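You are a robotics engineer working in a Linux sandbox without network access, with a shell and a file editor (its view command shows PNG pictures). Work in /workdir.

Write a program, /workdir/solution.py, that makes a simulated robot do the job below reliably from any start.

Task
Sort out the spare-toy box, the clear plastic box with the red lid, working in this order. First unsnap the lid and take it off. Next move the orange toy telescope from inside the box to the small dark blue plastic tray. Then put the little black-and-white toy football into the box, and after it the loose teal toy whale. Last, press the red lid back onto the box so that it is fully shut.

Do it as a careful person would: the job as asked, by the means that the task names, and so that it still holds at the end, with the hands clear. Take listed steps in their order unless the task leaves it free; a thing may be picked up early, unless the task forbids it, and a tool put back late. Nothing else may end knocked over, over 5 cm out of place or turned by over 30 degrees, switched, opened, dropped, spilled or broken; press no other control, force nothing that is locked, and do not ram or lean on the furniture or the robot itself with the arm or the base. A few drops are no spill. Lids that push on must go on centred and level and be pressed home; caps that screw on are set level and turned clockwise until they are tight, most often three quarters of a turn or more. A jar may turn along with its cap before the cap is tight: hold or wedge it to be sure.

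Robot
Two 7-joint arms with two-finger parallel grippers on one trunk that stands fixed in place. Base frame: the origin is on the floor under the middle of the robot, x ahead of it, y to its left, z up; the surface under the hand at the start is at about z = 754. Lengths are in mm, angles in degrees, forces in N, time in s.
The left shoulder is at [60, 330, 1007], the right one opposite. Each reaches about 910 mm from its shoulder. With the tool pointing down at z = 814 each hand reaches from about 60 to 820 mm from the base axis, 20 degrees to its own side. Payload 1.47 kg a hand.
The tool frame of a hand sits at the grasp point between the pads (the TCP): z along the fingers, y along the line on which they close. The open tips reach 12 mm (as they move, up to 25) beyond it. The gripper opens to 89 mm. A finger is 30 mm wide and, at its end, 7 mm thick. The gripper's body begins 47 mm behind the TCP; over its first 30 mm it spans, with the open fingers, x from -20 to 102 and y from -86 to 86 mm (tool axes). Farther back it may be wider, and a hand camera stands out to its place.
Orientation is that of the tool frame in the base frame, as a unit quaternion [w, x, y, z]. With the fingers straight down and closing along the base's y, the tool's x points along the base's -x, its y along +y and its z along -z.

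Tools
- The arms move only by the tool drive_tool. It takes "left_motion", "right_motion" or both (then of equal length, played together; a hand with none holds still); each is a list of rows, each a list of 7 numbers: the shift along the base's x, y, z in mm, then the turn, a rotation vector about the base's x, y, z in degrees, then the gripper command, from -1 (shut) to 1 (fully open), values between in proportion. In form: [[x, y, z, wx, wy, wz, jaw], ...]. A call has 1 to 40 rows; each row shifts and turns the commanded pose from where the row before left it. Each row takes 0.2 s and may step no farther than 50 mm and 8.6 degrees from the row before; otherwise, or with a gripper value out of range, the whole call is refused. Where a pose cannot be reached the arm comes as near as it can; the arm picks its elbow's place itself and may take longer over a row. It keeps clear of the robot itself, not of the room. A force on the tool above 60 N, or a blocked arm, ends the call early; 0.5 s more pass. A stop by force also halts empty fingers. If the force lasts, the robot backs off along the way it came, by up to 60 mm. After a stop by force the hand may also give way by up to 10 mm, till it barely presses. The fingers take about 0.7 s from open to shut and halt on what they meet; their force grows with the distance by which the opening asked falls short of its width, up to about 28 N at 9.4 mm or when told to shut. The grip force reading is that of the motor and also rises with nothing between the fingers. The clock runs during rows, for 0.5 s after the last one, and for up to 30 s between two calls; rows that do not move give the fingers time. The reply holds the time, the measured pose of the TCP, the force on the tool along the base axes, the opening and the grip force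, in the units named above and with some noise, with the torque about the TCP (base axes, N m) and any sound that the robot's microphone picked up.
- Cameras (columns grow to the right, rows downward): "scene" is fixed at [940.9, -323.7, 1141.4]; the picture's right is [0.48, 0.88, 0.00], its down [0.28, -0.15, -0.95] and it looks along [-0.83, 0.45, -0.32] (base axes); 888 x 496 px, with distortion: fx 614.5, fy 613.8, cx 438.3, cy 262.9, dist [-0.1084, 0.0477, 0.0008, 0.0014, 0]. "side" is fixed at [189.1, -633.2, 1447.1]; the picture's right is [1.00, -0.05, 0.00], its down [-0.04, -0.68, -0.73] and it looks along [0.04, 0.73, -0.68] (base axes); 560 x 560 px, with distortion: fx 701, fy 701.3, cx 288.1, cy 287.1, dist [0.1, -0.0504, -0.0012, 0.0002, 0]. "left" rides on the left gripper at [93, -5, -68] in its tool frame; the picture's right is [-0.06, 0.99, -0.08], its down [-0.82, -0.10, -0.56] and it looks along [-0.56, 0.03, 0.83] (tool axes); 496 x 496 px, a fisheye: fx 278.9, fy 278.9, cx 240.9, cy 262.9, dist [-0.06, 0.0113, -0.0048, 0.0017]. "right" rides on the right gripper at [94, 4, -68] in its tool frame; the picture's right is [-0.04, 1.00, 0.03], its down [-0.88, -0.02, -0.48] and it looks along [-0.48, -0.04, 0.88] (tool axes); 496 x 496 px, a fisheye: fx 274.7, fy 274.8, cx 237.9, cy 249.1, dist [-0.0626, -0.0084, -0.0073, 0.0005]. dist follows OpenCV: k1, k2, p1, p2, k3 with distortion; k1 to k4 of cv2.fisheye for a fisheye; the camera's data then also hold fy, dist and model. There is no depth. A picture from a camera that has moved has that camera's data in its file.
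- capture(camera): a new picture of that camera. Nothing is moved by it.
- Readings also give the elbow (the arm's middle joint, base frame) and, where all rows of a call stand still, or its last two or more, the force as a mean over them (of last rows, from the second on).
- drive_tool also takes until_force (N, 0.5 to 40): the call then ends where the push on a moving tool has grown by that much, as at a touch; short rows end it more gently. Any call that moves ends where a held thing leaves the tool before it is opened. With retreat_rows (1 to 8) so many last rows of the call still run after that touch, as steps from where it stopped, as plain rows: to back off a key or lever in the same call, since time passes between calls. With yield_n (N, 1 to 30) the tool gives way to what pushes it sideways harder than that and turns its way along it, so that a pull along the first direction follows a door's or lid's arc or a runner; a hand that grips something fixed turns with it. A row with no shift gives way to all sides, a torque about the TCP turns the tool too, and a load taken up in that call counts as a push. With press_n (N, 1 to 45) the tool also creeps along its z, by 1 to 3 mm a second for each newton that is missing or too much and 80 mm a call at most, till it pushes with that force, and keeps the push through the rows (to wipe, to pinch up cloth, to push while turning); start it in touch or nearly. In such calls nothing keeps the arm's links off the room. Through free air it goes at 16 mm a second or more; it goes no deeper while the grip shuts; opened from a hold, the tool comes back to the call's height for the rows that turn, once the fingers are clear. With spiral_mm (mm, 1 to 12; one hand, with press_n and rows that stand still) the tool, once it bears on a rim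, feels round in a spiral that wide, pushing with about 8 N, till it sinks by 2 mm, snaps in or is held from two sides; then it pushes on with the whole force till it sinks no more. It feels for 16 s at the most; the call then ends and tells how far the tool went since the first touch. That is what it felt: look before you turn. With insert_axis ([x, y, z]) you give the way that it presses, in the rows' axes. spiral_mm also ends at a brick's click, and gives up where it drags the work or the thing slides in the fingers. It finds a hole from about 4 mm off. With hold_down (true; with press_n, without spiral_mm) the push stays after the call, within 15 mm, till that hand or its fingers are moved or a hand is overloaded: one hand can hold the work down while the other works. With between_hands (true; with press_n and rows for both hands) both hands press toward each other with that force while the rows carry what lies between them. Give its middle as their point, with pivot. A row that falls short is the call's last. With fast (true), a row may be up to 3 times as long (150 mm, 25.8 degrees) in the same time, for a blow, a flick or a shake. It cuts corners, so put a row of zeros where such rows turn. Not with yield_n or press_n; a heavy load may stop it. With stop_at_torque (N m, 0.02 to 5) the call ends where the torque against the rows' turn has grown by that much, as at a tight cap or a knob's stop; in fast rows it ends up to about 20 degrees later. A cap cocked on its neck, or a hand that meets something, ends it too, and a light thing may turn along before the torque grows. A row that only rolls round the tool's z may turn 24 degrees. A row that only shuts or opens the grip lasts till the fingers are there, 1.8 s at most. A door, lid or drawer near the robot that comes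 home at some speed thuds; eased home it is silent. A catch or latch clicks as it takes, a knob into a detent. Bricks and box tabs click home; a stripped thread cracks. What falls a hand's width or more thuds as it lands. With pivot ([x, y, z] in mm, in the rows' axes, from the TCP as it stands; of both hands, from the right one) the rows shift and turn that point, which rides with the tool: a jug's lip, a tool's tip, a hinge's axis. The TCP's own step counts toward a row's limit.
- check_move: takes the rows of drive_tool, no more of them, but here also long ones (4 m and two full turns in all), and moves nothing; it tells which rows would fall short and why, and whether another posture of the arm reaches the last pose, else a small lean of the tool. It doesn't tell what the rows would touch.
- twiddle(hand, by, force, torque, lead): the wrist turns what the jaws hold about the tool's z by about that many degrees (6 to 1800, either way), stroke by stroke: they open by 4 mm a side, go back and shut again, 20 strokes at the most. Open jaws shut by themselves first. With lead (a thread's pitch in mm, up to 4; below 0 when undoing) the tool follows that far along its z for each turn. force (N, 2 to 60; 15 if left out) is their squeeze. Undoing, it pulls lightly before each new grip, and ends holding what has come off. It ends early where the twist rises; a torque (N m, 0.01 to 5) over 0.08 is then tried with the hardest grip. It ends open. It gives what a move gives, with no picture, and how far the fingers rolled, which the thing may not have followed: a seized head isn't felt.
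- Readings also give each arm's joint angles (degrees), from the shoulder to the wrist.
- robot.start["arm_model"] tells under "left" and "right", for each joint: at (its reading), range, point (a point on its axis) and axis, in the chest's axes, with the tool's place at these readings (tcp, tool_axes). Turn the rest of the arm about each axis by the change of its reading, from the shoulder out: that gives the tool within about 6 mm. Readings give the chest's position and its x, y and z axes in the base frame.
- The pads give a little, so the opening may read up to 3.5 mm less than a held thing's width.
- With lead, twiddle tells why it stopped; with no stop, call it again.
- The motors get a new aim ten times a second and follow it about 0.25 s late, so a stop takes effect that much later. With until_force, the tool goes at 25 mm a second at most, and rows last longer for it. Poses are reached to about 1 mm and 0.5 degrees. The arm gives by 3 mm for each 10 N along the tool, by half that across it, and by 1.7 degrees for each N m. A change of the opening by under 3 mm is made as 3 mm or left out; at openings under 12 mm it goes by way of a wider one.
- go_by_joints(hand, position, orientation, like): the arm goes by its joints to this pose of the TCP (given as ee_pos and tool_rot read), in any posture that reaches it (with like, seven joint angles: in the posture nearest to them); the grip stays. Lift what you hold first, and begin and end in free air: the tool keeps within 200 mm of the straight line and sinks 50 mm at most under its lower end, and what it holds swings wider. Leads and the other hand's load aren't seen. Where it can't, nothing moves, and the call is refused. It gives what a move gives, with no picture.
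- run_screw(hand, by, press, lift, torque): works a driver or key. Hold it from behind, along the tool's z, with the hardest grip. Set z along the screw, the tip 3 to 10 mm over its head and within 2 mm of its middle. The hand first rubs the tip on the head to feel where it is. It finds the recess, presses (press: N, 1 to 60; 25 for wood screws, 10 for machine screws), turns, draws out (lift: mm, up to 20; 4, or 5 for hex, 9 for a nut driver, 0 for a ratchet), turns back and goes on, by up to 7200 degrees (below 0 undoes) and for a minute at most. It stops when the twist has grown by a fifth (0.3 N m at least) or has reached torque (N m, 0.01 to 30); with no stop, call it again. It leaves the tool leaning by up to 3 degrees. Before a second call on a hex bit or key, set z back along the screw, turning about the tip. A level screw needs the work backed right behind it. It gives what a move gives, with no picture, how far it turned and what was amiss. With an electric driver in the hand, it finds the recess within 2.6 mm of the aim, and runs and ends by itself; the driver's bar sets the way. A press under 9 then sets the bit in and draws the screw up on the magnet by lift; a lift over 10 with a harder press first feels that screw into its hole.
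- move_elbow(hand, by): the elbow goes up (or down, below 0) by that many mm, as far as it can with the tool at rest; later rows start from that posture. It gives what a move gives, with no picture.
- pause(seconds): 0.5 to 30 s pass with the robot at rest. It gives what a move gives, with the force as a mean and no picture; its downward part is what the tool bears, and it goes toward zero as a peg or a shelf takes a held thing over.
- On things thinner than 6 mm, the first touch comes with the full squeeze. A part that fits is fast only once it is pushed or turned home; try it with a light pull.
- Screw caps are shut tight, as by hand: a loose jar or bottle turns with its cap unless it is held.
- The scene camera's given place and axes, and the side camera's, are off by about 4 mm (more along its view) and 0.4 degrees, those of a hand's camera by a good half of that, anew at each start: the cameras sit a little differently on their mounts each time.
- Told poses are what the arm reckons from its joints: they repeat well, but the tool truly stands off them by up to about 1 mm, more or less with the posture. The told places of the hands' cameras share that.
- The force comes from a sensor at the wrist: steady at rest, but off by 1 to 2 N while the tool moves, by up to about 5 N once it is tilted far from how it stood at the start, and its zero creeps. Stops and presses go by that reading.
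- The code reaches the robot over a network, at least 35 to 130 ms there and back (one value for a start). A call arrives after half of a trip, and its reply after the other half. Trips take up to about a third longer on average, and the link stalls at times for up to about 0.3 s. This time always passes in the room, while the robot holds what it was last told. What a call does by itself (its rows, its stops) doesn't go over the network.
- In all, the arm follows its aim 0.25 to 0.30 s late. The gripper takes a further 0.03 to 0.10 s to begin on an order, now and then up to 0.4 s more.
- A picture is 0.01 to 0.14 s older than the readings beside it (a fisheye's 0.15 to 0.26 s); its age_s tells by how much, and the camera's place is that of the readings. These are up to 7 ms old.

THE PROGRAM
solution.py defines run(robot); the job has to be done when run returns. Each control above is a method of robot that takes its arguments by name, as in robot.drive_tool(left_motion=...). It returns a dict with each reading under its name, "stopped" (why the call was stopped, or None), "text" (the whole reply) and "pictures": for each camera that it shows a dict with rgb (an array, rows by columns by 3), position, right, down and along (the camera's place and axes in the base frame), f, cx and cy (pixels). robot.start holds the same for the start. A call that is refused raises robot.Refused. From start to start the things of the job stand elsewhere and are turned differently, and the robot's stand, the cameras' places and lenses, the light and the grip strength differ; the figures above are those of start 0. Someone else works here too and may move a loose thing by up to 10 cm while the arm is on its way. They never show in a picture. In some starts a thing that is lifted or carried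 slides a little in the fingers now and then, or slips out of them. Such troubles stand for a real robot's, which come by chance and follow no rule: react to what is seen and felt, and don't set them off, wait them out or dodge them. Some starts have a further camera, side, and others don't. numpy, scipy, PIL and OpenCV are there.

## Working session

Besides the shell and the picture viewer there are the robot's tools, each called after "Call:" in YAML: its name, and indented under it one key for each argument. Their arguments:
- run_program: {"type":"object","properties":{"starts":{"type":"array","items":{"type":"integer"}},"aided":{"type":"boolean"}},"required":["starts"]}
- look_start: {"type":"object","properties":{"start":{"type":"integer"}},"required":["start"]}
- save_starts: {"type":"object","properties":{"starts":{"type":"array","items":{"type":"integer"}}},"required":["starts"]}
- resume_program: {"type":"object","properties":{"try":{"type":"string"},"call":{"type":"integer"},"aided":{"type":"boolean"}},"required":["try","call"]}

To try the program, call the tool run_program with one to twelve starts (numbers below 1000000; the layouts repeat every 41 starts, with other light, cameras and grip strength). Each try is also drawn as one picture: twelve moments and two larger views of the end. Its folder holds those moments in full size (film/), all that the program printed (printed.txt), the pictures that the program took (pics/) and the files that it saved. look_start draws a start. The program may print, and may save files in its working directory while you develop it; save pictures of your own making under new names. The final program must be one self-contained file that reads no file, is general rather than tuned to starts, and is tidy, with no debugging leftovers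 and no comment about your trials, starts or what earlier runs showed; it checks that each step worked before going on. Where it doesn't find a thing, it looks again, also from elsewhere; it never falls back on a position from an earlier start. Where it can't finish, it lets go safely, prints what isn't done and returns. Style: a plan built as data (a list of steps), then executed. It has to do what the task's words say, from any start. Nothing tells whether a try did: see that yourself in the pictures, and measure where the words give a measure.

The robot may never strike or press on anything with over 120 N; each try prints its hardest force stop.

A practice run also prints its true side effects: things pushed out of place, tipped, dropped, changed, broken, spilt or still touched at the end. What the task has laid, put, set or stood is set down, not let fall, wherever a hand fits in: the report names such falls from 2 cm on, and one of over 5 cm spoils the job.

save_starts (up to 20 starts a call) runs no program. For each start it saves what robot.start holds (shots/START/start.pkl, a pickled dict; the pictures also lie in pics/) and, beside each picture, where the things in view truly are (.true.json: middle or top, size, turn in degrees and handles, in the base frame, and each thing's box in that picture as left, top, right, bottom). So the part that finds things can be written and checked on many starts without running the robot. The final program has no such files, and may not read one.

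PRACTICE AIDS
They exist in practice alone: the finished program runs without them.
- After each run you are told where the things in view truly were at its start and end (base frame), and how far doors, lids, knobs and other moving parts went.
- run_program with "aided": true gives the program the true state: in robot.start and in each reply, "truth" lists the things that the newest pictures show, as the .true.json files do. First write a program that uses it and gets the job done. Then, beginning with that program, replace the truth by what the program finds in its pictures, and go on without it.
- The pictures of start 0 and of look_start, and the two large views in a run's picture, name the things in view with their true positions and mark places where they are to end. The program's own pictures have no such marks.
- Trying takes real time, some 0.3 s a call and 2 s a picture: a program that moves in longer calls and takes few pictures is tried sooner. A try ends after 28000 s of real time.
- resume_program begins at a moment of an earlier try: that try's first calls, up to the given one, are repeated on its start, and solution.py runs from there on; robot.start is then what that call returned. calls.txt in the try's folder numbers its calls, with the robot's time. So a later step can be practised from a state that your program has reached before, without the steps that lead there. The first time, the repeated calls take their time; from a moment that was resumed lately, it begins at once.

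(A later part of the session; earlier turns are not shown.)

View /tmp/ends_full.png

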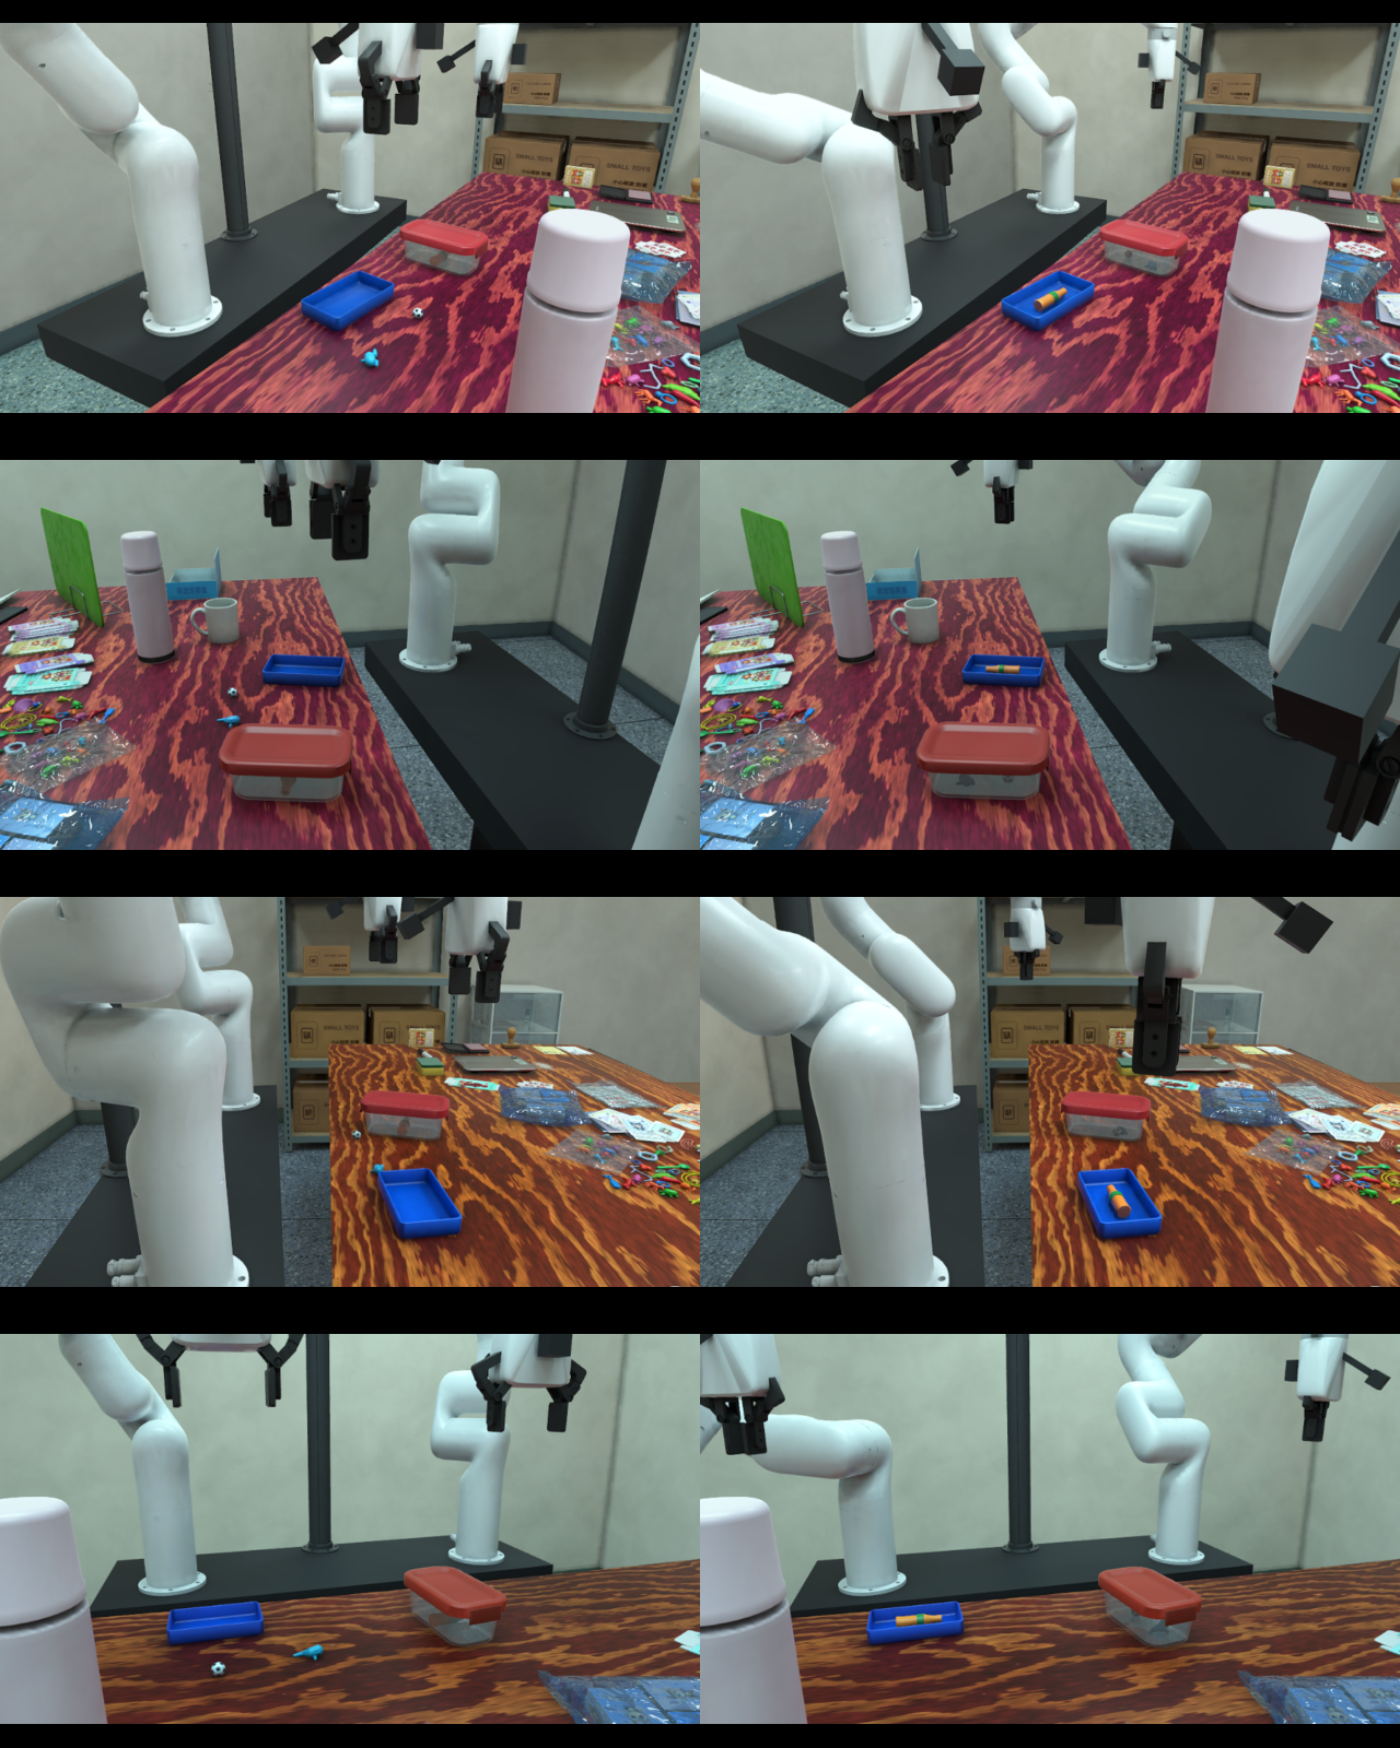

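```bash
cd /workdir/runs && grep -H "left the tool" 0*/printed.txt | sed 's/the commanded pose.*//; s/printed.txt//; s/the left arm was stopped in//; s/the right arm was stopped in//; s/: the held thing left the tool;//' | cut -c1-120 | uniq -c | tail -60; echo; grep -n -B7 -A1 "left the tool" 035_start113/log.txt | cut -c1-260 | head -40
```

```text
      1 012_start12/:put the whale into the box:  row 10 (right hand) 
      1 012_start12/:press the lid back onto the box:  row 5 (left hand) 
      1 012_start20/:unsnap the lid and take it off:  row 3 (left hand) 
      1 012_start20/:unsnap the lid and take it off:  row 2 (left hand) 
      1 017_start12/:<run_path>.Setback:  row 12 (left hand) 
      1 018_start21/:unsnap the lid and take it off:  row 8 (left hand) 
      1 019_start14/:unsnap the lid and take it off:  row 7 (left hand) 
      1 019_start14/:press the lid back onto the box:  row 2 (left hand) 
      1 019_start14/:press the lid back onto the box:  row 1 (left hand) 
      1 019_start16/:press the lid back onto the box:  row 8 (left hand) 
      1 019_start28/:put the whale into the box:  row 4 (right hand) 
      1 022_start13/:press the lid back onto the box:  row 8 (left hand) 
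      1 022_start13/:press the lid back onto the box:  row 5 (left hand) 
      1 022_start26/:press the lid back onto the box:  row 8 (left hand) 
      1 022_start52/:press the lid back onto the box:  row 5 (left hand) 
      2 026_start32/:press the lid back onto the box:  row 8 (left hand) 
      1 026_start40/:press the lid back onto the box:  row 3 (left hand) 
      1 026_start40/:press the lid back onto the box:  row 5 (left hand) 
      1 027_start38/:unsnap the lid and take it off:  row 1 (left hand) 
      1 029_start48/:press the lid back onto the box:  row 6 (left hand) 
      1 029_start48/:press the lid back onto the box:  row 3 (left hand) 
      1 029_start79/:press the lid back onto the box:  row 1 (left hand) 
      1 030_start46/:press the lid back onto the box:  row 8 (left hand) 
      1 030_start53/:press the lid back onto the box:  row 9 (left hand) 
      1 032_start124/:press the lid back onto the box:  row 5 (left hand) 
      2 032_start68/:press the lid back onto the box:  row 8 (left hand) 
      1 032_start68/:press the lid back onto the box:  row 4 (left hand) 
      1 032_start71/:press the lid back onto the box:  row 5 (left hand) 
      1 032_start71/:press the lid back onto the box:  row 4 (left hand) 
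      1 032_start72/:press the lid back onto the box:  row 10 (left hand) 
      1 035_start105/:press the lid back onto the box:  row 6 (left hand) 
      2 035_start113/:press the lid back onto the box:  row 5 (left hand) 
      1 035_start113/:press the lid back onto the box:  row 8 (left hand) 
      1 035_start123/:press the lid back onto the box:  row 8 (left hand) 
      1 035_start125/:unsnap the lid and take it off:  row 15 (left hand) 
      2 037_start143/:press the lid back onto the box:  row 5 (left hand) 
      1 037_start147/:press the lid back onto the box:  row 5 (left hand) 
      1 037_start147/:press the lid back onto the box:  row 4 (left hand) 
      1 037_start150/:press the lid back onto the box:  row 5 (left hand) 

126-87 182.4 travel<pinch L [416.8 258.7 800.3] h-180 F [0.1 0.  0.1] w23.1 q [  6  -3   5 146   1  41  11] 
127-88 LOOK #19 left
128-      fit lid [415.2 216.2 781.3] h0.5 tilt[-0.   3.3] s1.00 moved [-0.5 -0.7  0.8]
129-89 184.1 pinch<put_on_lid L [415.2 259.9 786.6] h-179 F [-0.1 -0.2 -0.1] w23.1 q [  6  -2   4 148   6  37   5] 
130-90 186.7 pinch<put_on_lid L [414.9 258.6 773.8] h-179 F [-0.1 -0.1  0.6] w23.1 q [  6   0   4 148   6  34   5] TOUCH
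131-91 187.6 pinch<put_on_lid L [415.1 258.6 773.7] h-179 F [-0.4  0.   2.4] w22.8 q [  6   0   4 148   6  34   5] 
132-92 188.7 pinch<put_on_lid L [415.4 258.3 773.9] h-179 F [-0.5 -0.1  3.9] w11.9 q [  6   0   4 148   7  34   5] 
133:93 190.2 lift_lid<put_on_lid L [414.9 268.8 817.1] h-179 F [-0.2 -0.2  0.1] w0.0 q [  5  -8   4 148   3  41   7] stopped in row 5 (left hand): the held thing left the tool; the commanded pose is now the 
134:!!!! press the lid back onto the box: the left arm was stopped in row 5 (left hand): the held thing left the tool; the commanded pose is now the measured one
135-94 191.3 travel<locate L [414.6 268.8 841.6] h-179 F [-0.2 -0.1  0.2] w0.0 q [  5 -11   4 146   3  46   7] 
--
146-102 203.2 travel<pinch L [414.5 277.3 800.8] h-180 F [-0.3  0.1  0.1] w22.1 q [  3  -4   5 148   1  40   8] 
147-103 LOOK #23 left
148-      fit lid [413.1 234.3 781.4] h0.3 tilt[0.1 3.1] s1.00 moved [-0.3 -0.7  1.1]
149-104 204.7 pinch<put_on_lid L [413.5 278.9 787. ] h-180 F [-0.1  0.   0.1] w22.1 q [  3  -3   4 149   6  37   3] 
150-105 207.3 pinch<put_on_lid L [412.5 277.5 773.9] h-180 F [-0.4  0.   0.7] w22.1 q [  3  -1   4 150   6  34   3] TOUCH
151-106 208.2 pinch<put_on_lid L [412.8 277.5 773.7] h-180 F [0.  0.3 2.2] w22.1 q [  3  -1   4 150   6  34   2] 
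152-107 209.3 pinch<put_on_lid L [413.3 277.2 774. ] h-180 F [-0.3 -0.1  3.9] w11.9 q [  3  -1   4 149   6  34   2] 
153:108 210.6 lift_lid<put_on_lid L [412.2 287.6 808.5] h-180 F [-0.1 -0.1  0.3] w0.0 q [  2  -7   4 149   4  40   3] stopped in row 5 (left hand): the held thing left the tool; the commanded pose is now the 
154:!!!! press the lid back onto the box: the left arm was stopped in row 5 (left hand): the held thing left the tool; the commanded pose is now the measured one
155-109 211.6 travel<locate L [412.1 287.5 841.6] h-180 F [-0.2  0.   0. ] w0.0 q [  2 -12   3 147   4  47   3] 
--
166-117 222.6 travel<pinch L [407.  276.  800.3] h-178 F [ 0.  -0.3  0.1] w22.1 q [  2  -6   7 149   1  40  10] 
167-118 LOOK #27 left
168-      fit lid [408.3 233.  781.5] h2.3 tilt[0.2 3.2] s0.98 moved [-0.  -0.3  1.1]
169-119 224.1 pinch<put_on_lid L [406.6 278.  787. ] h-177 F [0.  0.  0.1] w22.1 q [  1  -4   6 150   6  37   5] 
170-120 226.7 pinch<put_on_lid L [405.7 276.9 773.7] h-177 F [-0.3 -0.2  0.7] w22.1 q [  2  -2   6 151   6  34   5] TOUCH
171-121 227.6 pinch<put_on_lid L [406.2 277.  773.5] h-177 F [-0.1  0.4  2. ] w22.1 q [  2  -2   6 151   6  34   5] 
172-122 228.6 pinch<put_on_lid L [405.3 276.9 773.7] h-177 F [-0.3  0.   1.4] w11.9 q [  2  -2   6 151   6  34   5] 
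173:123 230.5 lift_lid<put_on_lid L [405.  286.3 841.3] h-178 F [-0.1 -0.2 -0.2] w0.0 q [  1 -14   6 150   3  45   7] stopped in row 8 (left hand): the held thing left the tool; the commanded pose is now the 
174:!!!! press the lid back onto the box: the left arm was stopped in row 8 (left hand): the held thing left the tool; the commanded pose is now the measured one
175-124 232.6 travel<locate L [357.2 242.5 925.4] h-178 F [0. 0. 0.] w22.1 q [  5 -32  10 148   6  63  14] 
```

Call:
run_program:
  starts: [152,153,154,155,156,157,158,159,160,161,162,163]

```text
start 152: the program ran to its end; ended at 223 s after 107 calls; force stops 0; side effects: none; picture: runs/038_start152/film.png
truly, at the start (base frame, mm): spare toy box middle [392.0, 83.0, 789.0], turned 177.0 degrees; toy telescope middle [392.0, 83.0, 773.0], turned 87.0 degrees; toy tray top [320.0, -300.0, 763.0], turned -62.0 degrees; toy football middle [474.0, -307.0, 768.0], turned -84.0 degrees; spares box top [392.0, 83.0, 763.0], turned 177.0 degrees; toy whale middle [480.0, -41.0, 767.0], turned -129.0 degrees; flask cup middle [622.0, -371.0, 991.0], turned 89.0 degrees; lid middle [392.0, 83.0, 818.0], turned 177.0 degrees; small tray middle [320.0, -300.0, 772.0], turned -62.0 degrees; vacuum flask middle [622.0, -371.0, 886.0], turned 89.0 degrees; toy spade middle [690.0, -135.0, 762.0], turned 170.0 degrees; toy dinosaur middle [709.0, -140.0, 765.0], turned 100.0 degrees; mug middle [600.0, -537.0, 806.0], turned 52.0 degrees; wrapped card stack middle [696.0, 156.0, 790.0], turned -108.0 degrees
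truly, at the end (base frame, mm): spare toy box middle [391.0, 77.0, 789.0], turned 177.0 degrees; toy telescope middle [321.0, -302.0, 773.0], turned -62.0 degrees; toy tray top [320.0, -300.0, 763.0], turned -62.0 degrees; toy football middle [360.0, 80.0, 772.0], turned -103.0 degrees; spares box top [391.0, 77.0, 763.0], turned 177.0 degrees; toy whale middle [418.0, 73.0, 771.0], turned -156.0 degrees; small tray middle [320.0, -300.0, 772.0], turned -62.0 degrees; flask cup middle [622.0, -371.0, 991.0], turned 89.0 degrees; ink-stained blank top lid tab middle [529.0, 425.0, 759.0], turned to 0.0 degrees (shut 0.0, open 90.0); ink-stained blank top right dust flap middle [537.0, 452.0, 761.0], turned to 0.0 degrees (shut -30.0, open 110.0); vacuum flask middle [622.0, -371.0, 886.0], turned 89.0 degrees; ink-stained blank top lid middle [542.0, 430.0, 759.0], turned to 90.0 degrees (shut 0.0, open 100.0); ink-stained blank top left dust flap middle [558.0, 393.0, 760.0], turned to -0.0 degrees (shut -30.0, open 110.0); sponge middle [551.0, 578.0, 775.0]; mug middle [600.0, -537.0, 806.0], turned 52.0 degrees; ink-stained blank side panel middle [584.0, 469.0, 761.0], turned to 3.0 degrees (shut 3.0, open 90.0)
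truly, parts that move: ink-stained blank top left dust flap turns from -30 (shut) to 110 (open) degrees: -0 at the start, -0 to -0 on the way, -0 at the end; ink-stained blank top lid tab turns from 0 (shut) to 90 (open) degrees: 0 at the start, 0 to 0 on the way, 0 at the end; ink-stained blank top lid turns from 0 (shut) to 100 (open) degrees: 90 at the start, 90 to 90 on the way, 90 at the end; ink-stained blank top right dust flap turns from -30 (shut) to 110 (open) degrees: 0 at the start, 0 to 0 on the way, 0 at the end; ink-stained blank front panel turns from 1 (shut) to 179 (open) degrees: 3 at the start, 3 to 3 on the way, 3 at the end; ink-stained blank side panel turns from 3 (shut) to 90 (open) degrees: 3 at the start, 3 to 3 on the way, 3 at the end; ink-stained blank bottom flap turns from 0 (shut) to 100 (open) degrees: 90 at the start, 90 to 90 on the way, 90 at the end; ink-stained blank barcode panel turns from 1 (shut) to 179 (open) degrees: 3 at the start, 3 to 3 on the way, 3 at the end

start 153: the program ran to its end; ended at 237 s after 125 calls; force stops 0; side effects: none; picture: runs/038_start153/film.png
truly, at the start (base frame, mm): spare toy box middle [397.0, 70.0, 779.0], turned -178.0 degrees; toy telescope middle [397.0, 70.0, 763.0], turned 92.0 degrees; toy tray top [280.0, -76.0, 753.0], turned 75.0 degrees; toy football middle [391.0, -230.0, 757.0], turned -179.0 degrees; spares box top [397.0, 70.0, 753.0], turned -178.0 degrees; toy whale middle [306.0, -209.0, 756.0], turned 80.0 degrees; lid middle [397.0, 70.0, 808.0], turned -178.0 degrees; small tray middle [280.0, -76.0, 761.0], turned 75.0 degrees; flask cup middle [685.0, -443.0, 981.0], turned 114.0 degrees; wrapped card stack middle [691.0, 136.0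, 780.0], turned -107.0 degrees; wrapped card stack middle [690.0, 135.0, 771.0], turned -106.0 degrees; wrapped card stack middle [685.0, 214.0, 780.0], turned 163.0 degrees; wrapped card stack middle [691.0, 136.0, 763.0], turned -107.0 degrees; vacuum flask middle [685.0, -443.0, 875.0], turned 114.0 degrees; wrapped card stack middle [684.0, 214.0, 771.0], turned 164.0 degrees; wrapped card stack middle [690.0, 135.0, 755.0], turned -106.0 degrees
truly, at the end (base frame, mm): spare toy box middle [398.0, 78.0, 779.0], turned -178.0 degrees; toy telescope middle [281.0, -73.0, 763.0], turned 75.0 degrees; toy tray top [280.0, -76.0, 753.0], turned 75.0 degrees; toy football middle [368.0, 78.0, 761.0], turned -132.0 degrees; spares box top [398.0, 78.0, 753.0], turned -178.0 degrees; toy whale middle [424.0, 75.0, 760.0], turned -158.0 degrees; ink-stained blank top lid tab middle [461.0, 443.0, 749.0], turned to 0.0 degrees (shut 0.0, open 90.0); ink-stained blank top left dust flap middle [461.0, 399.0, 750.0], turned to -0.0 degrees (shut -30.0, open 110.0); ink-stained blank top lid middle [474.0, 437.0, 749.0], turned to 90.0 degrees (shut 0.0, open 100.0); ink-stained blank top right dust flap middle [485.0, 457.0, 750.0], turned to 0.0 degrees (shut -30.0, open 110.0); mug middle [534.0, -549.0, 798.0], turned 96.0 degrees; ink-stained blank barcode panel middle [507.0, 379.0, 750.0], turned to 3.0 degrees (shut 1.0, open 179.0); ink-stained blank front panel middle [516.0, 400.0, 751.0], turned to 3.0 degrees (shut 1.0, open 179.0); ink-stained blank side panel middle [532.0, 437.0, 750.0], turned to 3.0 degrees (shut 3.0, open 90.0); sponge middle [542.0, 558.0, 765.0]; ink-stained blank bottom left dust flap middle [554.0, 360.0, 750.0], turned to -0.0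 degrees (shut -30.0, open 110.0)
truly, parts that move: ink-stained blank top left dust flap turns from -30 (shut) to 110 (open) degrees: -0 at the start, -0 to -0 on the way, -0 at the end; ink-stained blank front panel turns from 1 (shut) to 179 (open) degrees: 3 at the start, 3 to 3 on the way, 3 at the end; ink-stained blank bottom flap turns from 0 (shut) to 100 (open) degrees: 90 at the start, 90 to 90 on the way, 90 at the end; ink-stained blank top lid turns from 0 (shut) to 100 (open) degrees: 90 at the start, 90 to 90 on the way, 90 at the end; ink-stained blank bottom flap tab turns from 0 (shut) to 90 (open) degrees: 0 at the start, 0 to 0 on the way, 0 at the end; ink-stained blank top lid tab turns from 0 (shut) to 90 (open) degrees: 0 at the start, 0 to 0 on the way, 0 at the end; ink-stained blank top right dust flap turns from -30 (shut) to 110 (open) degrees: 0 at the start, 0 to 0 on the way, 0 at the end; ink-stained blank side panel turns from 3 (shut) to 90 (open) degrees: 3 at the start, 3 to 3 on the way, 3 at the end
press the lid back onto the box: the left arm was stopped in row 1 (left hand): the held thing left the tool; the commanded pose is now the measured one

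start 154: the program ran to its end; ended at 214 s after 107 calls; force stops 0; side effects: none; picture: runs/038_start154/film.png
truly, at the start (base frame, mm): spare toy box middle [418.0, 68.0, 786.0], turned -179.0 degrees; toy telescope middle [418.0, 68.0, 770.0], turned 91.0 degrees; toy tray top [464.0, -224.0, 760.0], turned 70.0 degrees; toy football middle [361.0, -25.0, 765.0], turned -168.0 degrees; spares box top [418.0, 68.0, 760.0], turned -179.0 degrees; toy whale middle [492.0, -27.0, 763.0], turned 65.0 degrees; lid middle [418.0, 68.0, 815.0], turned -179.0 degrees; small tray middle [464.0, -224.0, 769.0], turned 70.0 degrees; flask cup middle [660.0, -395.0, 988.0], turned 104.0 degrees; vacuum flask middle [660.0, -395.0, 882.0], turned 104.0 degrees
truly, at the end (base frame, mm): spare toy box middle [418.0, 61.0, 786.0], turned -179.0 degrees; toy telescope middle [466.0, -221.0, 770.0], turned 70.0 degrees; toy tray top [465.0, -224.0, 760.0], turned 70.0 degrees; toy football middle [389.0, 65.0, 769.0], turned 178.0 degrees; spares box top [418.0, 61.0, 760.0], turned -179.0 degrees; toy whale middle [450.0, 66.0, 767.0], turned 14.0 degrees; mug middle [563.0, -503.0, 802.0], turned 13.0 degrees; flask cup middle [660.0, -395.0, 988.0], turned 104.0 degrees; small tray middle [465.0, -224.0, 769.0], turned 70.0 degrees; vacuum flask middle [660.0, -395.0, 882.0], turned 104.0 degrees; ink-stained blank top right dust flap middle [572.0, 374.0, 758.0], turned to 0.0 degrees (shut -30.0, open 110.0); ink-stained blank top lid tab middle [575.0, 346.0, 756.0], turned to 0.0 degrees (shut 0.0, open 90.0); ink-stained blank top lid middle [585.0, 356.0, 756.0], turned to 90.0 degrees (shut 0.0, open 100.0); ink-stained blank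 side panel middle [610.0, 408.0, 758.0], turned to 3.0 degrees (shut 3.0, open 90.0); sponge middle [626.0, 531.0, 772.0]; ink-stained blank middle [625.0, 392.0, 756.0], turned 132.0 degrees
truly, parts that move: ink-stained blank top lid tab turns from 0 (shut) to 90 (open) degrees: 0 at the start, 0 to 0 on the way, 0 at the end; ink-stained blank top right dust flap turns from -30 (shut) to 110 (open) degrees: 0 at the start, 0 to 0 on the way, 0 at the end; ink-stained blank top lid turns from 0 (shut) to 100 (open) degrees: 90 at the start, 90 to 90 on the way, 90 at the end; ink-stained blank side panel turns from 3 (shut) to 90 (open) degrees: 3 at the start, 3 to 3 on the way, 3 at the end; ink-stained blank front panel turns from 1 (shut) to 179 (open) degrees: 3 at the start, 3 to 3 on the way, 3 at the end; ink-stained blank bottom flap turns from 0 (shut) to 100 (open) degrees: 90 at the start, 90 to 90 on the way, 90 at the end; ink-stained blank top left dust flap turns from -30 (shut) to 110 (open) degrees: -0 at the start, -0 to -0 on the way, -0 at the end; ink-stained blank bottom flap tab turns from 0 (shut) to 90 (open) degrees: 0 at the start, 0 to 0 on the way, 0 at the end

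start 155: the program ran to its end; ended at 236 s after 122 calls; force stops 0; side effects: none; picture: runs/038_start155/film.png
truly, at the start (base frame, mm): spare toy box middle [367.0, 133.0, 787.0], turned 180.0 degrees; toy telescope middle [367.0, 133.0, 771.0], turned 90.0 degrees; toy tray top [294.0, -98.0, 761.0], turned 22.0 degrees; toy football middle [255.0, 127.0, 765.0], turned -130.0 degrees; spares box top [367.0, 133.0, 761.0], turned 180.0 degrees; toy whale middle [406.0, -195.0, 764.0], turned -167.0 degrees; lid middle [367.0, 133.0, 816.0], turned 180.0 degrees; small tray middle [294.0, -98.0, 770.0], turned 22.0 degrees; flask cup middle [699.0, -339.0, 989.0], turned 167.0 degrees; toy spade middle [660.0, -113.0, 760.0], turned 170.0 degrees; ink-stained blank top left dust flap middle [462.0, 401.0, 758.0], turned to -0.0 degrees (shut -30.0, open 110.0); vacuum flask middle [699.0, -339.0, 883.0], turned 167.0 degrees; toy dinosaur middle [680.0, -119.0, 762.0], turned 100.0 degrees; ink-stained blank barcode panel middle [511.0, 388.0, 758.0], turned to 3.0 degrees (shut 1.0, open 179.0); ink-stained blank top lid tab middle [456.0, 444.0, 757.0], turned to 0.0 degrees (shut 0.0, open 90.0); ink-stained blank top lid middle [469.0, 440.0, 757.0], turned to 90.0 degrees (shut 0.0, open 100.0)
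truly, at the end (base frame, mm): spare toy box middle [366.0, 128.0, 787.0], turned -180.0 degrees; toy telescope middle [294.0, -98.0, 771.0], turned 21.0 degrees; toy tray top [294.0, -98.0, 761.0], turned 22.0 degrees; toy football middle [333.0, 140.0, 769.0], turned 157.0 degrees; spares box top [366.0, 128.0, 761.0], turned -180.0 degrees; toy whale middle [395.0, 128.0, 768.0], turned -157.0 degrees; ink-stained blank top lid tab middle [456.0, 444.0, 757.0], turned to 0.0 degrees (shut 0.0, open 90.0); ink-stained blank top left dust flap middle [462.0, 401.0, 758.0], turned to -0.0 degrees (shut -30.0, open 110.0); ink-stained blank top lid middle [469.0, 440.0, 757.0], turned to 90.0 degrees (shut 0.0, open 100.0); ink-stained blank top right dust flap middle [477.0, 461.0, 759.0], turned to 0.0 degrees (shut -30.0, open 110.0); mug middle [547.0, -458.0, 808.0], turned 60.0 degrees; ink-stained blank front panel middle [516.0, 409.0, 759.0], turned to 3.0 degrees (shut 1.0, open 179.0); ink-stained blank barcode panel middle [511.0, 388.0, 758.0], turned to 3.0 degrees (shut 1.0, open 179.0); ink-stained blank side panel middle [526.0, 448.0, 759.0], turned to 3.0 degrees (shut 3.0, open 90.0); sponge middle [516.0, 587.0, 773.0]; ink-stained blank bottom flap middle [568.0, 396.0, 759.0], turned to 90.0 degrees (shut 0.0, open 100.0)
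truly, parts that move: ink-stained blank top left dust flap turns from -30 (shut) to 110 (open) degrees: -0 at the start, -0 to -0 on the way, -0 at the end; ink-stained blank barcode panel turns from 1 (shut) to 179 (open) degrees: 3 at the start, 3 to 3 on the way, 3 at the end; ink-stained blank top lid tab turns from 0 (shut) to 90 (open) degrees: 0 at the start, 0 to 0 on the way, 0 at the end; ink-stained blank top lid turns from 0 (shut) to 100 (open) degrees: 90 at the start, 90 to 90 on the way, 90 at the end; ink-stained blank front panel turns from 1 (shut) to 179 (open) degrees: 3 at the start, 3 to 3 on the way, 3 at the end; ink-stained blank bottom flap turns from 0 (shut) to 100 (open) degrees: 90 at the start, 90 to 90 on the way, 90 at the end; ink-stained blank top right dust flap turns from -30 (shut) to 110 (open) degrees: 0 at the start, 0 to 0 on the way, 0 at the end; ink-stained blank bottom left dust flap turns from -30 (shut) to 110 (open) degrees: -0 at the start, -0 to -0 on the way, -0 at the end

start 156: the program ran to its end; ended at 254 s after 122 calls; force stops 0; side effects: none; picture: runs/038_start156/film.png
truly, at the start (base frame, mm): spare toy box middle [428.0, 159.0, 787.0], turned 170.0 degrees; toy telescope middle [428.0, 159.0, 770.0], turned 80.0 degrees; toy tray top [366.0, -208.0, 760.0], turned -133.0 degrees; toy football middle [280.0, 106.0, 765.0], turned 126.0 degrees; spares box top [428.0, 159.0, 760.0], turned 170.0 degrees; toy whale middle [505.0, -205.0, 764.0], turned -54.0 degrees; small tray middle [366.0, -208.0, 768.0], turned -133.0 degrees; lid middle [428.0, 159.0, 816.0], turned 170.0 degrees; flask cup middle [787.0, -279.0, 988.0], turned 128.0 degrees; toy spade middle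 [737.0, -64.0, 759.0], turned 173.0 degrees; vacuum flask middle [787.0, -279.0, 883.0], turned 128.0 degrees; toy dinosaur middle [757.0, -69.0, 762.0], turned 103.0 degrees; toy fish middle [753.0, 15.0, 763.0], turned -61.0 degrees; toy bear middle [737.0, 49.0, 763.0], turned -128.0 degrees; toy bear middle [781.0, -59.0, 762.0], turned 143.0 degrees; mug middle [643.0, -416.0, 801.0], turned 63.0 degrees
truly, at the end (base frame, mm): spare toy box middle [426.0, 152.0, 787.0], turned 170.0 degrees; toy telescope middle [369.0, -207.0, 770.0], turned 46.0 degrees; toy tray top [366.0, -208.0, 760.0], turned -133.0 degrees; toy football middle [397.0, 165.0, 769.0], turned 159.0 degrees; spares box top [426.0, 152.0, 760.0], turned 170.0 degrees; toy whale middle [459.0, 146.0, 768.0], turned 12.0 degrees; ink-stained blank top right dust flap middle [507.0, 463.0, 758.0], turned to 0.0 degrees (shut -30.0, open 110.0); ink-stained blank top lid tab middle [515.0, 436.0, 757.0], turned to 0.0 degrees (shut 0.0, open 90.0); ink-stained blank top lid middle [523.0, 448.0, 757.0], turned to 90.0 degrees (shut 0.0, open 100.0); ink-stained blank side panel middle [535.0, 504.0, 758.0], turned to 3.0 degrees (shut 3.0, open 90.0); small tray middle [366.0, -208.0, 768.0], turned -133.0 degrees; ink-stained blank middle [554.0, 492.0, 757.0], turned 145.0 degrees; ink-stained blank top left dust flap middle [558.0, 427.0, 757.0], turned to -0.0 degrees (shut -30.0, open 110.0); lid middle [426.0, 152.0, 816.0], turned 170.0 degrees; ink-stained blank front panel middle [569.0, 481.0, 758.0], turned to 3.0 degrees (shut 1.0, open 179.0); sponge middle [523.0, 638.0, 773.0]
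truly, parts that move: ink-stained blank top lid tab turns from 0 (shut) to 90 (open) degrees: 0 at the start, 0 to 0 on the way, 0 at the end; ink-stained blank top left dust flap turns from -30 (shut) to 110 (open) degrees: -0 at the start, -0 to -0 on the way, -0 at the end; ink-stained blank top lid turns from 0 (shut) to 100 (open) degrees: 90 at the start, 90 to 90 on the way, 90 at the end; ink-stained blank top right dust flap turns from -30 (shut) to 110 (open) degrees: 0 at the start, 0 to 0 on the way, 0 at the end; ink-stained blank front panel turns from 1 (shut) to 179 (open) degrees: 3 at the start, 3 to 3 on the way, 3 at the end; ink-stained blank side panel turns from 3 (shut) to 90 (open) degrees: 3 at the start, 3 to 3 on the way, 3 at the end; ink-stained blank barcode panel turns from 1 (shut) to 179 (open) degrees: 3 at the start, 3 to 3 on the way, 3 at the end; ink-stained blank bottom flap turns from 0 (shut) to 100 (open) degrees: 90 at the start, 90 to 90 on the way, 90 at the end

start 157: the program ran to its end; ended at 265 s after 138 calls; force stops 0; side effects: none; picture: runs/038_start157/film.png
truly, at the start (base frame, mm): spare toy box middle [445.0, 139.0, 788.0], turned 177.0 degrees; toy telescope middle [445.0, 139.0, 771.0], turned 87.0 degrees; toy tray top [380.0, -30.0, 762.0], turned 3.0 degrees; toy football middle [471.0, -115.0, 766.0], turned 120.0 degrees; spares box top [445.0, 139.0, 761.0], turned 177.0 degrees; toy whale middle [378.0, -185.0, 765.0], turned 56.0 degrees; small tray middle [380.0, -30.0, 770.0], turned 3.0 degrees; lid middle [445.0, 139.0, 817.0], turned 177.0 degrees; ink-stained blank top left dust flap middle [601.0, 424.0, 758.0], turned to -0.0 degrees (shut -30.0,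 open 110.0); ink-stained blank top lid tab middle [571.0, 456.0, 758.0], turned to 0.0 degrees (shut 0.0, open 90.0); ink-stained blank top lid middle [584.0, 461.0, 758.0], turned to 90.0 degrees (shut 0.0, open 100.0)
truly, at the end (base frame, mm): spare toy box middle [444.0, 115.0, 788.0], turned 176.0 degrees; toy telescope middle [382.0, -34.0, 771.0], turned 3.0 degrees; toy tray top [380.0, -30.0, 762.0], turned 3.0 degrees; toy football middle [415.0, 120.0, 770.0], turned 37.0 degrees; spares box top [444.0, 115.0, 761.0], turned 176.0 degrees; toy whale middle [475.0, 116.0, 769.0], turned 20.0 degrees; ink-stained blank top lid tab middle [571.0, 456.0, 758.0], turned to 0.0 degrees (shut 0.0, open 90.0); ink-stained blank top right dust flap middle [578.0, 482.0, 759.0], turned to 0.0 degrees (shut -30.0, open 110.0); ink-stained blank top lid middle [584.0, 461.0, 758.0], turned to 90.0 degrees (shut 0.0, open 100.0); ink-stained blank top left dust flap middle [601.0, 424.0, 758.0], turned to -0.0 degrees (shut -30.0, open 110.0); sponge middle [589.0, 609.0, 774.0]; lid middle [444.0, 115.0, 817.0], turned 176.0 degrees; ink-stained blank side panel middle [625.0, 501.0, 759.0], turned to 3.0 degrees (shut 3.0, open 90.0); ink-stained blank middle [633.0, 481.0, 758.0], turned 112.0 degrees; ink-stained blank front panel middle [640.0, 464.0, 760.0], turned to 3.0 degrees (shut 1.0, open 179.0)
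truly, parts that move: ink-stained blank top left dust flap turns from -30 (shut) to 110 (open) degrees: -0 at the start, -0 to -0 on the way, -0 at the end; ink-stained blank top lid tab turns from 0 (shut) to 90 (open) degrees: 0 at the start, 0 to 0 on the way, 0 at the end; ink-stained blank top lid turns from 0 (shut) to 100 (open) degrees: 90 at the start, 90 to 90 on the way, 90 at the end; ink-stained blank top right dust flap turns from -30 (shut) to 110 (open) degrees: 0 at the start, 0 to 0 on the way, 0 at the end; ink-stained blank barcode panel turns from 1 (shut) to 179 (open) degrees: 3 at the start, 3 to 3 on the way, 3 at the end; ink-stained blank front panel turns from 1 (shut) to 179 (open) degrees: 3 at the start, 3 to 3 on the way, 3 at the end; ink-stained blank side panel turns from 3 (shut) to 90 (open) degrees: 3 at the start, 3 to 3 on the way, 3 at the end; ink-stained blank bottom flap turns from 0 (shut) to 100 (open) degrees: 90 at the start, 90 to 90 on the way, 90 at the end
press the lid back onto the box: the left arm was stopped in row 5 (left hand): the held thing left the tool; the commanded pose is now the measured one

start 158: the program ran to its end; ended at 212 s after 111 calls; force stops 0; side effects: none; picture: runs/038_start158/film.png
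truly, at the start (base frame, mm): spare toy box middle [365.0, 82.0, 787.0], turned 168.0 degrees; toy telescope middle [365.0, 82.0, 770.0], turned 78.0 degrees; toy tray top [437.0, -233.0, 760.0], turned 167.0 degrees; toy football middle [366.0, 4.0, 765.0], turned 40.0 degrees; spares box top [365.0, 82.0, 760.0], turned 168.0 degrees; toy whale middle [320.0, -291.0, 764.0], turned 3.0 degrees; lid middle [365.0, 82.0, 816.0], turned 168.0 degrees; wrapped card stack middle [660.0, 214.0, 789.0], turned 160.0 degrees; ink-stained blank top left dust flap middle [531.0, 329.0, 757.0], turned to -0.0 degrees (shut -30.0, open 110.0); wrapped card stack middle [663.0, 135.0, 789.0], turned -110.0 degrees; wrapped card stack middle [660.0, 213.0, 780.0], turned 161.0 degrees; wrapped card stack middle [663.0, 134.0, 780.0], turned -110.0 degrees; ink-stained blank top lid tab middle [502.0, 362.0, 757.0], turned to 0.0 degrees (shut 0.0, open 90.0); wrapped card stack middle [660.0, 214.0, 771.0], turned 160.0 degrees; ink-stained blank top lid middle [515.0, 366.0, 757.0], turned to 90.0 degrees (shut 0.0, open 100.0); wrapped card stack middle [663.0, 135.0, 771.0], turned -111.0 degrees
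truly, at the end (base frame, mm): spare toy box middle [365.0, 74.0, 787.0], turned 169.0 degrees; toy telescope middle [434.0, -231.0, 770.0], turned 159.0 degrees; toy tray top [437.0, -233.0, 760.0], turned 167.0 degrees; toy football middle [335.0, 86.0, 769.0], turned 32.0 degrees; spares box top [365.0, 74.0, 760.0], turned 169.0 degrees; toy whale middle [398.0, 72.0, 768.0], turned 8.0 degrees; mug middle [551.0, -478.0, 802.0], turned 49.0 degrees; ink-stained blank top right dust flap middle [510.0, 388.0, 758.0], turned to 0.0 degrees (shut -30.0, open 110.0); ink-stained blank top lid tab middle [502.0, 362.0, 757.0], turned to 0.0 degrees (shut 0.0, open 90.0); flask cup middle [664.0, -433.0, 988.0], turned 53.0 degrees; ink-stained blank top lid middle [515.0, 366.0, 757.0], turned to 90.0 degrees (shut 0.0, open 100.0); sponge middle [534.0, 563.0, 773.0]; small tray middle [437.0, -233.0, 768.0], turned 167.0 degrees; ink-stained blank top left dust flap middle [531.0, 329.0, 757.0], turned to -0.0 degrees (shut -30.0, open 110.0); ink-stained blank side panel middle [558.0, 405.0, 758.0], turned to 3.0 degrees (shut 3.0, open 90.0); ink-stained blank middle [565.0, 384.0, 757.0], turned 109.0 degrees
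truly, parts that move: ink-stained blank top left dust flap turns from -30 (shut) to 110 (open) degrees: -0 at the start, -0 to -0 on the way, -0 at the end; ink-stained blank top lid tab turns from 0 (shut) to 90 (open) degrees: 0 at the start, 0 to 0 on the way, 0 at the end; ink-stained blank top lid turns from 0 (shut) to 100 (open) degrees: 90 at the start, 90 to 90 on the way, 90 at the end; ink-stained blank top right dust flap turns from -30 (shut) to 110 (open) degrees: 0 at the start, 0 to 0 on the way, 0 at the end; ink-stained blank front panel turns from 1 (shut) to 179 (open) degrees: 3 at the start, 3 to 3 on the way, 3 at the end; ink-stained blank side panel turns from 3 (shut) to 90 (open) degrees: 3 at the start, 3 to 3 on the way, 3 at the end; ink-stained blank barcode panel turns from 1 (shut) to 179 (open) degrees: 3 at the start, 3 to 3 on the way, 3 at the end; top green flat box blank top lid tab turns from 0 (shut) to 90 (open) degrees: -0 at the start, -0 to -0 on the way, -0 at the end

start 159: the program ran to its end; ended at 241 s after 122 calls; force stops 0; side effects: none; picture: runs/038_start159/film.png
truly, at the start (base frame, mm): spare toy box middle [383.0, 154.0, 775.0], turned -155.0 degrees; toy telescope middle [383.0, 154.0, 758.0], turned 115.0 degrees; toy tray top [321.0, -155.0, 749.0], turned 6.0 degrees; toy football middle [305.0, 66.0, 753.0], turned 80.0 degrees; spares box top [383.0, 154.0, 748.0], turned -155.0 degrees; toy whale middle [510.0, -86.0, 752.0], turned -126.0 degrees; lid middle [383.0, 154.0, 804.0], turned -155.0 degrees; wrapped card stack middle [668.0, 335.0, 777.0], turned 168.0 degrees; wrapped card stack middle [667.0, 334.0, 768.0], turned 169.0 degrees; wrapped card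 stack middle [668.0, 335.0, 759.0], turned 168.0 degrees; wrapped card stack middle [682.0, 258.0, 777.0], turned -102.0 degrees; ink-stained blank top left dust flap middle [455.0, 513.0, 745.0], turned to -0.0 degrees (shut -30.0, open 110.0); wrapped card stack middle [667.0, 334.0, 751.0], turned 169.0 degrees; ink-stained blank front panel middle [510.0, 521.0, 747.0], turned to 3.0 degrees (shut 1.0, open 179.0); wrapped card stack middle [682.0, 256.0, 768.0], turned -101.0 degrees; small tray middle [321.0, -155.0, 757.0], turned 6.0 degrees
truly, at the end (base frame, mm): spare toy box middle [385.0, 148.0, 775.0], turned -154.0 degrees; toy telescope middle [323.0, -154.0, 759.0], turned 6.0 degrees; toy tray top [321.0, -155.0, 749.0], turned 6.0 degrees; toy football middle [356.0, 141.0, 757.0], turned 164.0 degrees; spares box top [385.0, 148.0, 748.0], turned -154.0 degrees; toy whale middle [412.0, 150.0, 756.0], turned -157.0 degrees; ink-stained blank top left dust flap middle [455.0, 513.0, 745.0], turned to -0.0 degrees (shut -30.0, open 110.0); ink-stained blank top lid tab middle [450.0, 557.0, 745.0], turned to 0.0 degrees (shut 0.0, open 90.0); ink-stained blank top lid middle [464.0, 553.0, 745.0], turned to 90.0 degrees (shut 0.0, open 100.0); ink-stained blank top right dust flap middle [473.0, 573.0, 746.0], turned to 0.0 degrees (shut -30.0, open 110.0); ink-stained blank front panel middle [510.0, 521.0, 747.0], turned to 3.0 degrees (shut 1.0, open 179.0); ink-stained blank side panel middle [521.0, 559.0, 746.0], turned to 3.0 degrees (shut 3.0, open 90.0); lid middle [385.0, 148.0, 804.0], turned -154.0 degrees; ink-stained blank bottom flap middle [561.0, 506.0, 747.0], turned to 90.0 degrees (shut 0.0, open 100.0); sponge middle [492.0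, 662.0, 761.0]; mug middle [605.0, -349.0, 790.0], turned 42.0 degrees
truly, parts that move: ink-stained blank top left dust flap turns from -30 (shut) to 110 (open) degrees: -0 at the start, -0 to -0 on the way, -0 at the end; ink-stained blank front panel turns from 1 (shut) to 179 (open) degrees: 3 at the start, 3 to 3 on the way, 3 at the end; ink-stained blank top lid tab turns from 0 (shut) to 90 (open) degrees: 0 at the start, 0 to 0 on the way, 0 at the end; ink-stained blank top lid turns from 0 (shut) to 100 (open) degrees: 90 at the start, 90 to 90 on the way, 90 at the end; ink-stained blank top right dust flap turns from -30 (shut) to 110 (open) degrees: 0 at the start, 0 to 0 on the way, 0 at the end; ink-stained blank side panel turns from 3 (shut) to 90 (open) degrees: 3 at the start, 3 to 3 on the way, 3 at the end; ink-stained blank bottom flap turns from 0 (shut) to 100 (open) degrees: 90 at the start, 90 to 90 on the way, 90 at the end; ink-stained blank bottom flap tab turns from 0 (shut) to 90 (open) degrees: 0 at the start, 0 to 0 on the way, 0 at the end

start 160: the program ran to its end; ended at 212 s after 109 calls; force stops 0; side effects: none; picture: runs/038_start160/film.png
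truly, at the start (base frame, mm): spare toy box middle [357.0, 80.0, 780.0], turned 174.0 degrees; toy telescope middle [357.0, 80.0, 763.0], turned 84.0 degrees; toy tray top [266.0, -268.0, 754.0], turned 163.0 degrees; toy football middle [448.0, -134.0, 758.0], turned -94.0 degrees; toy whale middle [432.0, -12.0, 757.0], turned 13.0 degrees; flask cup middle [566.0, -403.0, 981.0], turned 59.0 degrees; lid middle [357.0, 80.0, 809.0], turned 174.0 degrees; vacuum flask middle [566.0, -403.0, 876.0], turned 59.0 degrees; small tray middle [266.0, -268.0, 762.0], turned 163.0 degrees; wrapped card stack middle [653.0, 216.0, 781.0], turned 161.0 degrees; ink-stained blank top left dust flap middle [498.0, 362.0, 750.0], turned to -0.0 degrees (shut -30.0, open 110.0); ink-stained blank top lid tab middle [457.0, 378.0, 750.0], turned to 0.0 degrees (shut 0.0, open 90.0); wrapped card stack middle [658.0, 136.0, 781.0], turned -109.0 degrees; wrapped card stack middle [653.0, 215.0, 772.0], turned 162.0 degrees; ink-stained blank top lid middle [467.0, 388.0, 750.0], turned to 90.0 degrees (shut 0.0, open 100.0); wrapped card stack middle [658.0, 135.0, 772.0], turned -108.0 degrees
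truly, at the end (base frame, mm): spare toy box middle [357.0, 80.0, 780.0], turned 175.0 degrees; toy telescope middle [269.0, -269.0, 763.0], turned -17.0 degrees; toy tray top [266.0, -268.0, 754.0], turned 163.0 degrees; toy football middle [329.0, 83.0, 762.0], turned 5.0 degrees; spares box top [357.0, 80.0, 753.0], turned 175.0 degrees; toy whale middle [390.0, 79.0, 761.0], turned 15.0 degrees; flask cup middle [566.0, -403.0, 981.0], turned 59.0 degrees; vacuum flask middle [566.0, -403.0, 876.0], turned 59.0 degrees; ink-stained blank top right dust flap middle [454.0, 405.0, 751.0], turned to 0.0 degrees (shut -30.0, open 110.0); ink-stained blank top lid tab middle [457.0, 378.0, 750.0], turned to 0.0 degrees (shut 0.0, open 90.0); small tray middle [266.0, -268.0, 762.0], turned 163.0 degrees; ink-stained blank top lid middle [467.0, 388.0, 750.0], turned to 90.0 degrees (shut 0.0, open 100.0); ink-stained blank side panel middle [489.0, 441.0, 751.0], turned to 3.0 degrees (shut 3.0, open 90.0); ink-stained blank middle [505.0, 426.0, 750.0], turned 135.0 degrees; ink-stained blank top left dust flap middle [498.0, 362.0, 750.0], turned to -0.0 degrees (shut -30.0, open 110.0); ink-stained blank front panel middle [518.0, 413.0, 752.0], turned to 3.0 degrees (shut 1.0, open 179.0)
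truly, parts that move: ink-stained blank top left dust flap turns from -30 (shut) to 110 (open) degrees: -0 at the start, -0 to -0 on the way, -0 at the end; ink-stained blank top lid tab turns from 0 (shut) to 90 (open) degrees: 0 at the start, 0 to 0 on the way, 0 at the end; ink-stained blank top lid turns from 0 (shut) to 100 (open) degrees: 90 at the start, 90 to 90 on the way, 90 at the end; ink-stained blank top right dust flap turns from -30 (shut) to 110 (open) degrees: 0 at the start, 0 to 0 on the way, 0 at the end; ink-stained blank barcode panel turns from 1 (shut) to 179 (open) degrees: 3 at the start, 3 to 3 on the way, 3 at the end; ink-stained blank front panel turns from 1 (shut) to 179 (open) degrees: 3 at the start, 3 to 3 on the way, 3 at the end; ink-stained blank side panel turns from 3 (shut) to 90 (open) degrees: 3 at the start, 3 to 3 on the way, 3 at the end; ink-stained blank bottom right dust flap turns from -30 (shut) to 110 (open) degrees: 0 at the start, 0 to 0 on the way, 0 at the end
press the lid back onto the box: the left arm was stopped in row 11 (left hand): the held thing left the tool; the commanded pose is now the measured one

start 161: the program ran to its end; ended at 224 s after 108 calls; force stops 0; side effects: none; picture: runs/038_start161/film.png
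truly, at the start (base frame, mm): spare toy box middle [381.0, 58.0, 777.0], turned 160.0 degrees; toy telescope middle [381.0, 58.0, 761.0], turned 70.0 degrees; toy tray top [412.0, -303.0, 751.0], turned -141.0 degrees; toy football middle [274.0, -316.0, 755.0], turned -18.0 degrees; spares box top [381.0, 58.0, 751.0], turned 160.0 degrees; toy whale middle [316.0, -201.0, 754.0], turned 122.0 degrees; lid middle [381.0, 58.0, 806.0], turned 160.0 degrees; flask cup middle [658.0, -444.0, 979.0], turned 88.0 degrees; small tray middle [412.0, -303.0, 760.0], turned -141.0 degrees; vacuum flask middle [658.0, -444.0, 873.0], turned 88.0 degrees; mug middle [561.0, -570.0, 796.0], turned 87.0 degrees; wrapped card stack middle [678.0, 102.0, 779.0], turned -110.0 degrees; wrapped card stack middle [678.0, 101.0, 770.0], turned -108.0 degrees; wrapped card stack middle [674.0, 181.0, 779.0], turned 160.0 degrees
truly, at the end (base frame, mm): spare toy box middle [380.0, 51.0, 777.0], turned 168.0 degrees; toy telescope middle [413.0, -303.0, 761.0], turned 39.0 degrees; toy tray top [412.0, -303.0, 751.0], turned -141.0 degrees; toy football middle [353.0, 57.0, 759.0], turned 7.0 degrees; spares box top [380.0, 51.0, 751.0], turned 168.0 degrees; toy whale middle [407.0, 41.0, 758.0], turned -174.0 degrees; small tray middle [412.0, -303.0, 760.0], turned -141.0 degrees; flask cup middle [658.0, -444.0, 979.0], turned 88.0 degrees; ink-stained blank top right dust flap middle [526.0, 402.0, 748.0], turned to 0.0 degrees (shut -30.0, open 110.0); ink-stained blank top lid tab middle [518.0, 375.0, 747.0], turned to 0.0 degrees (shut 0.0, open 90.0); sponge middle [543.0, 528.0, 763.0]; ink-stained blank top lid middle [531.0, 380.0, 747.0], turned to 90.0 degrees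 (shut 0.0, open 100.0); mug middle [561.0, -570.0, 796.0], turned 87.0 degrees; ink-stained blank top left dust flap middle [547.0, 343.0, 748.0], turned to -0.0 degrees (shut -30.0, open 110.0); vacuum flask middle [658.0, -444.0, 873.0], turned 88.0 degrees; ink-stained blank side panel middle [574.0, 418.0, 748.0], turned to 3.0 degrees (shut 3.0, open 90.0)
truly, parts that move: ink-stained blank top left dust flap turns from -30 (shut) to 110 (open) degrees: -0 at the start, -0 to -0 on the way, -0 at the end; ink-stained blank top lid tab turns from 0 (shut) to 90 (open) degrees: 0 at the start, 0 to 0 on the way, 0 at the end; ink-stained blank top lid turns from 0 (shut) to 100 (open) degrees: 90 at the start, 90 to 90 on the way, 90 at the end; ink-stained blank top right dust flap turns from -30 (shut) to 110 (open) degrees: 0 at the start, 0 to 0 on the way, 0 at the end; ink-stained blank front panel turns from 1 (shut) to 179 (open) degrees: 3 at the start, 3 to 3 on the way, 3 at the end; ink-stained blank side panel turns from 3 (shut) to 90 (open) degrees: 3 at the start, 3 to 3 on the way, 3 at the end; ink-stained blank barcode panel turns from 1 (shut) to 179 (open) degrees: 3 at the start, 3 to 3 on the way, 3 at the end; top green flat box blank top lid tab turns from 0 (shut) to 90 (open) degrees: -0 at the start, -0 to -0 on the way, -0 at the end

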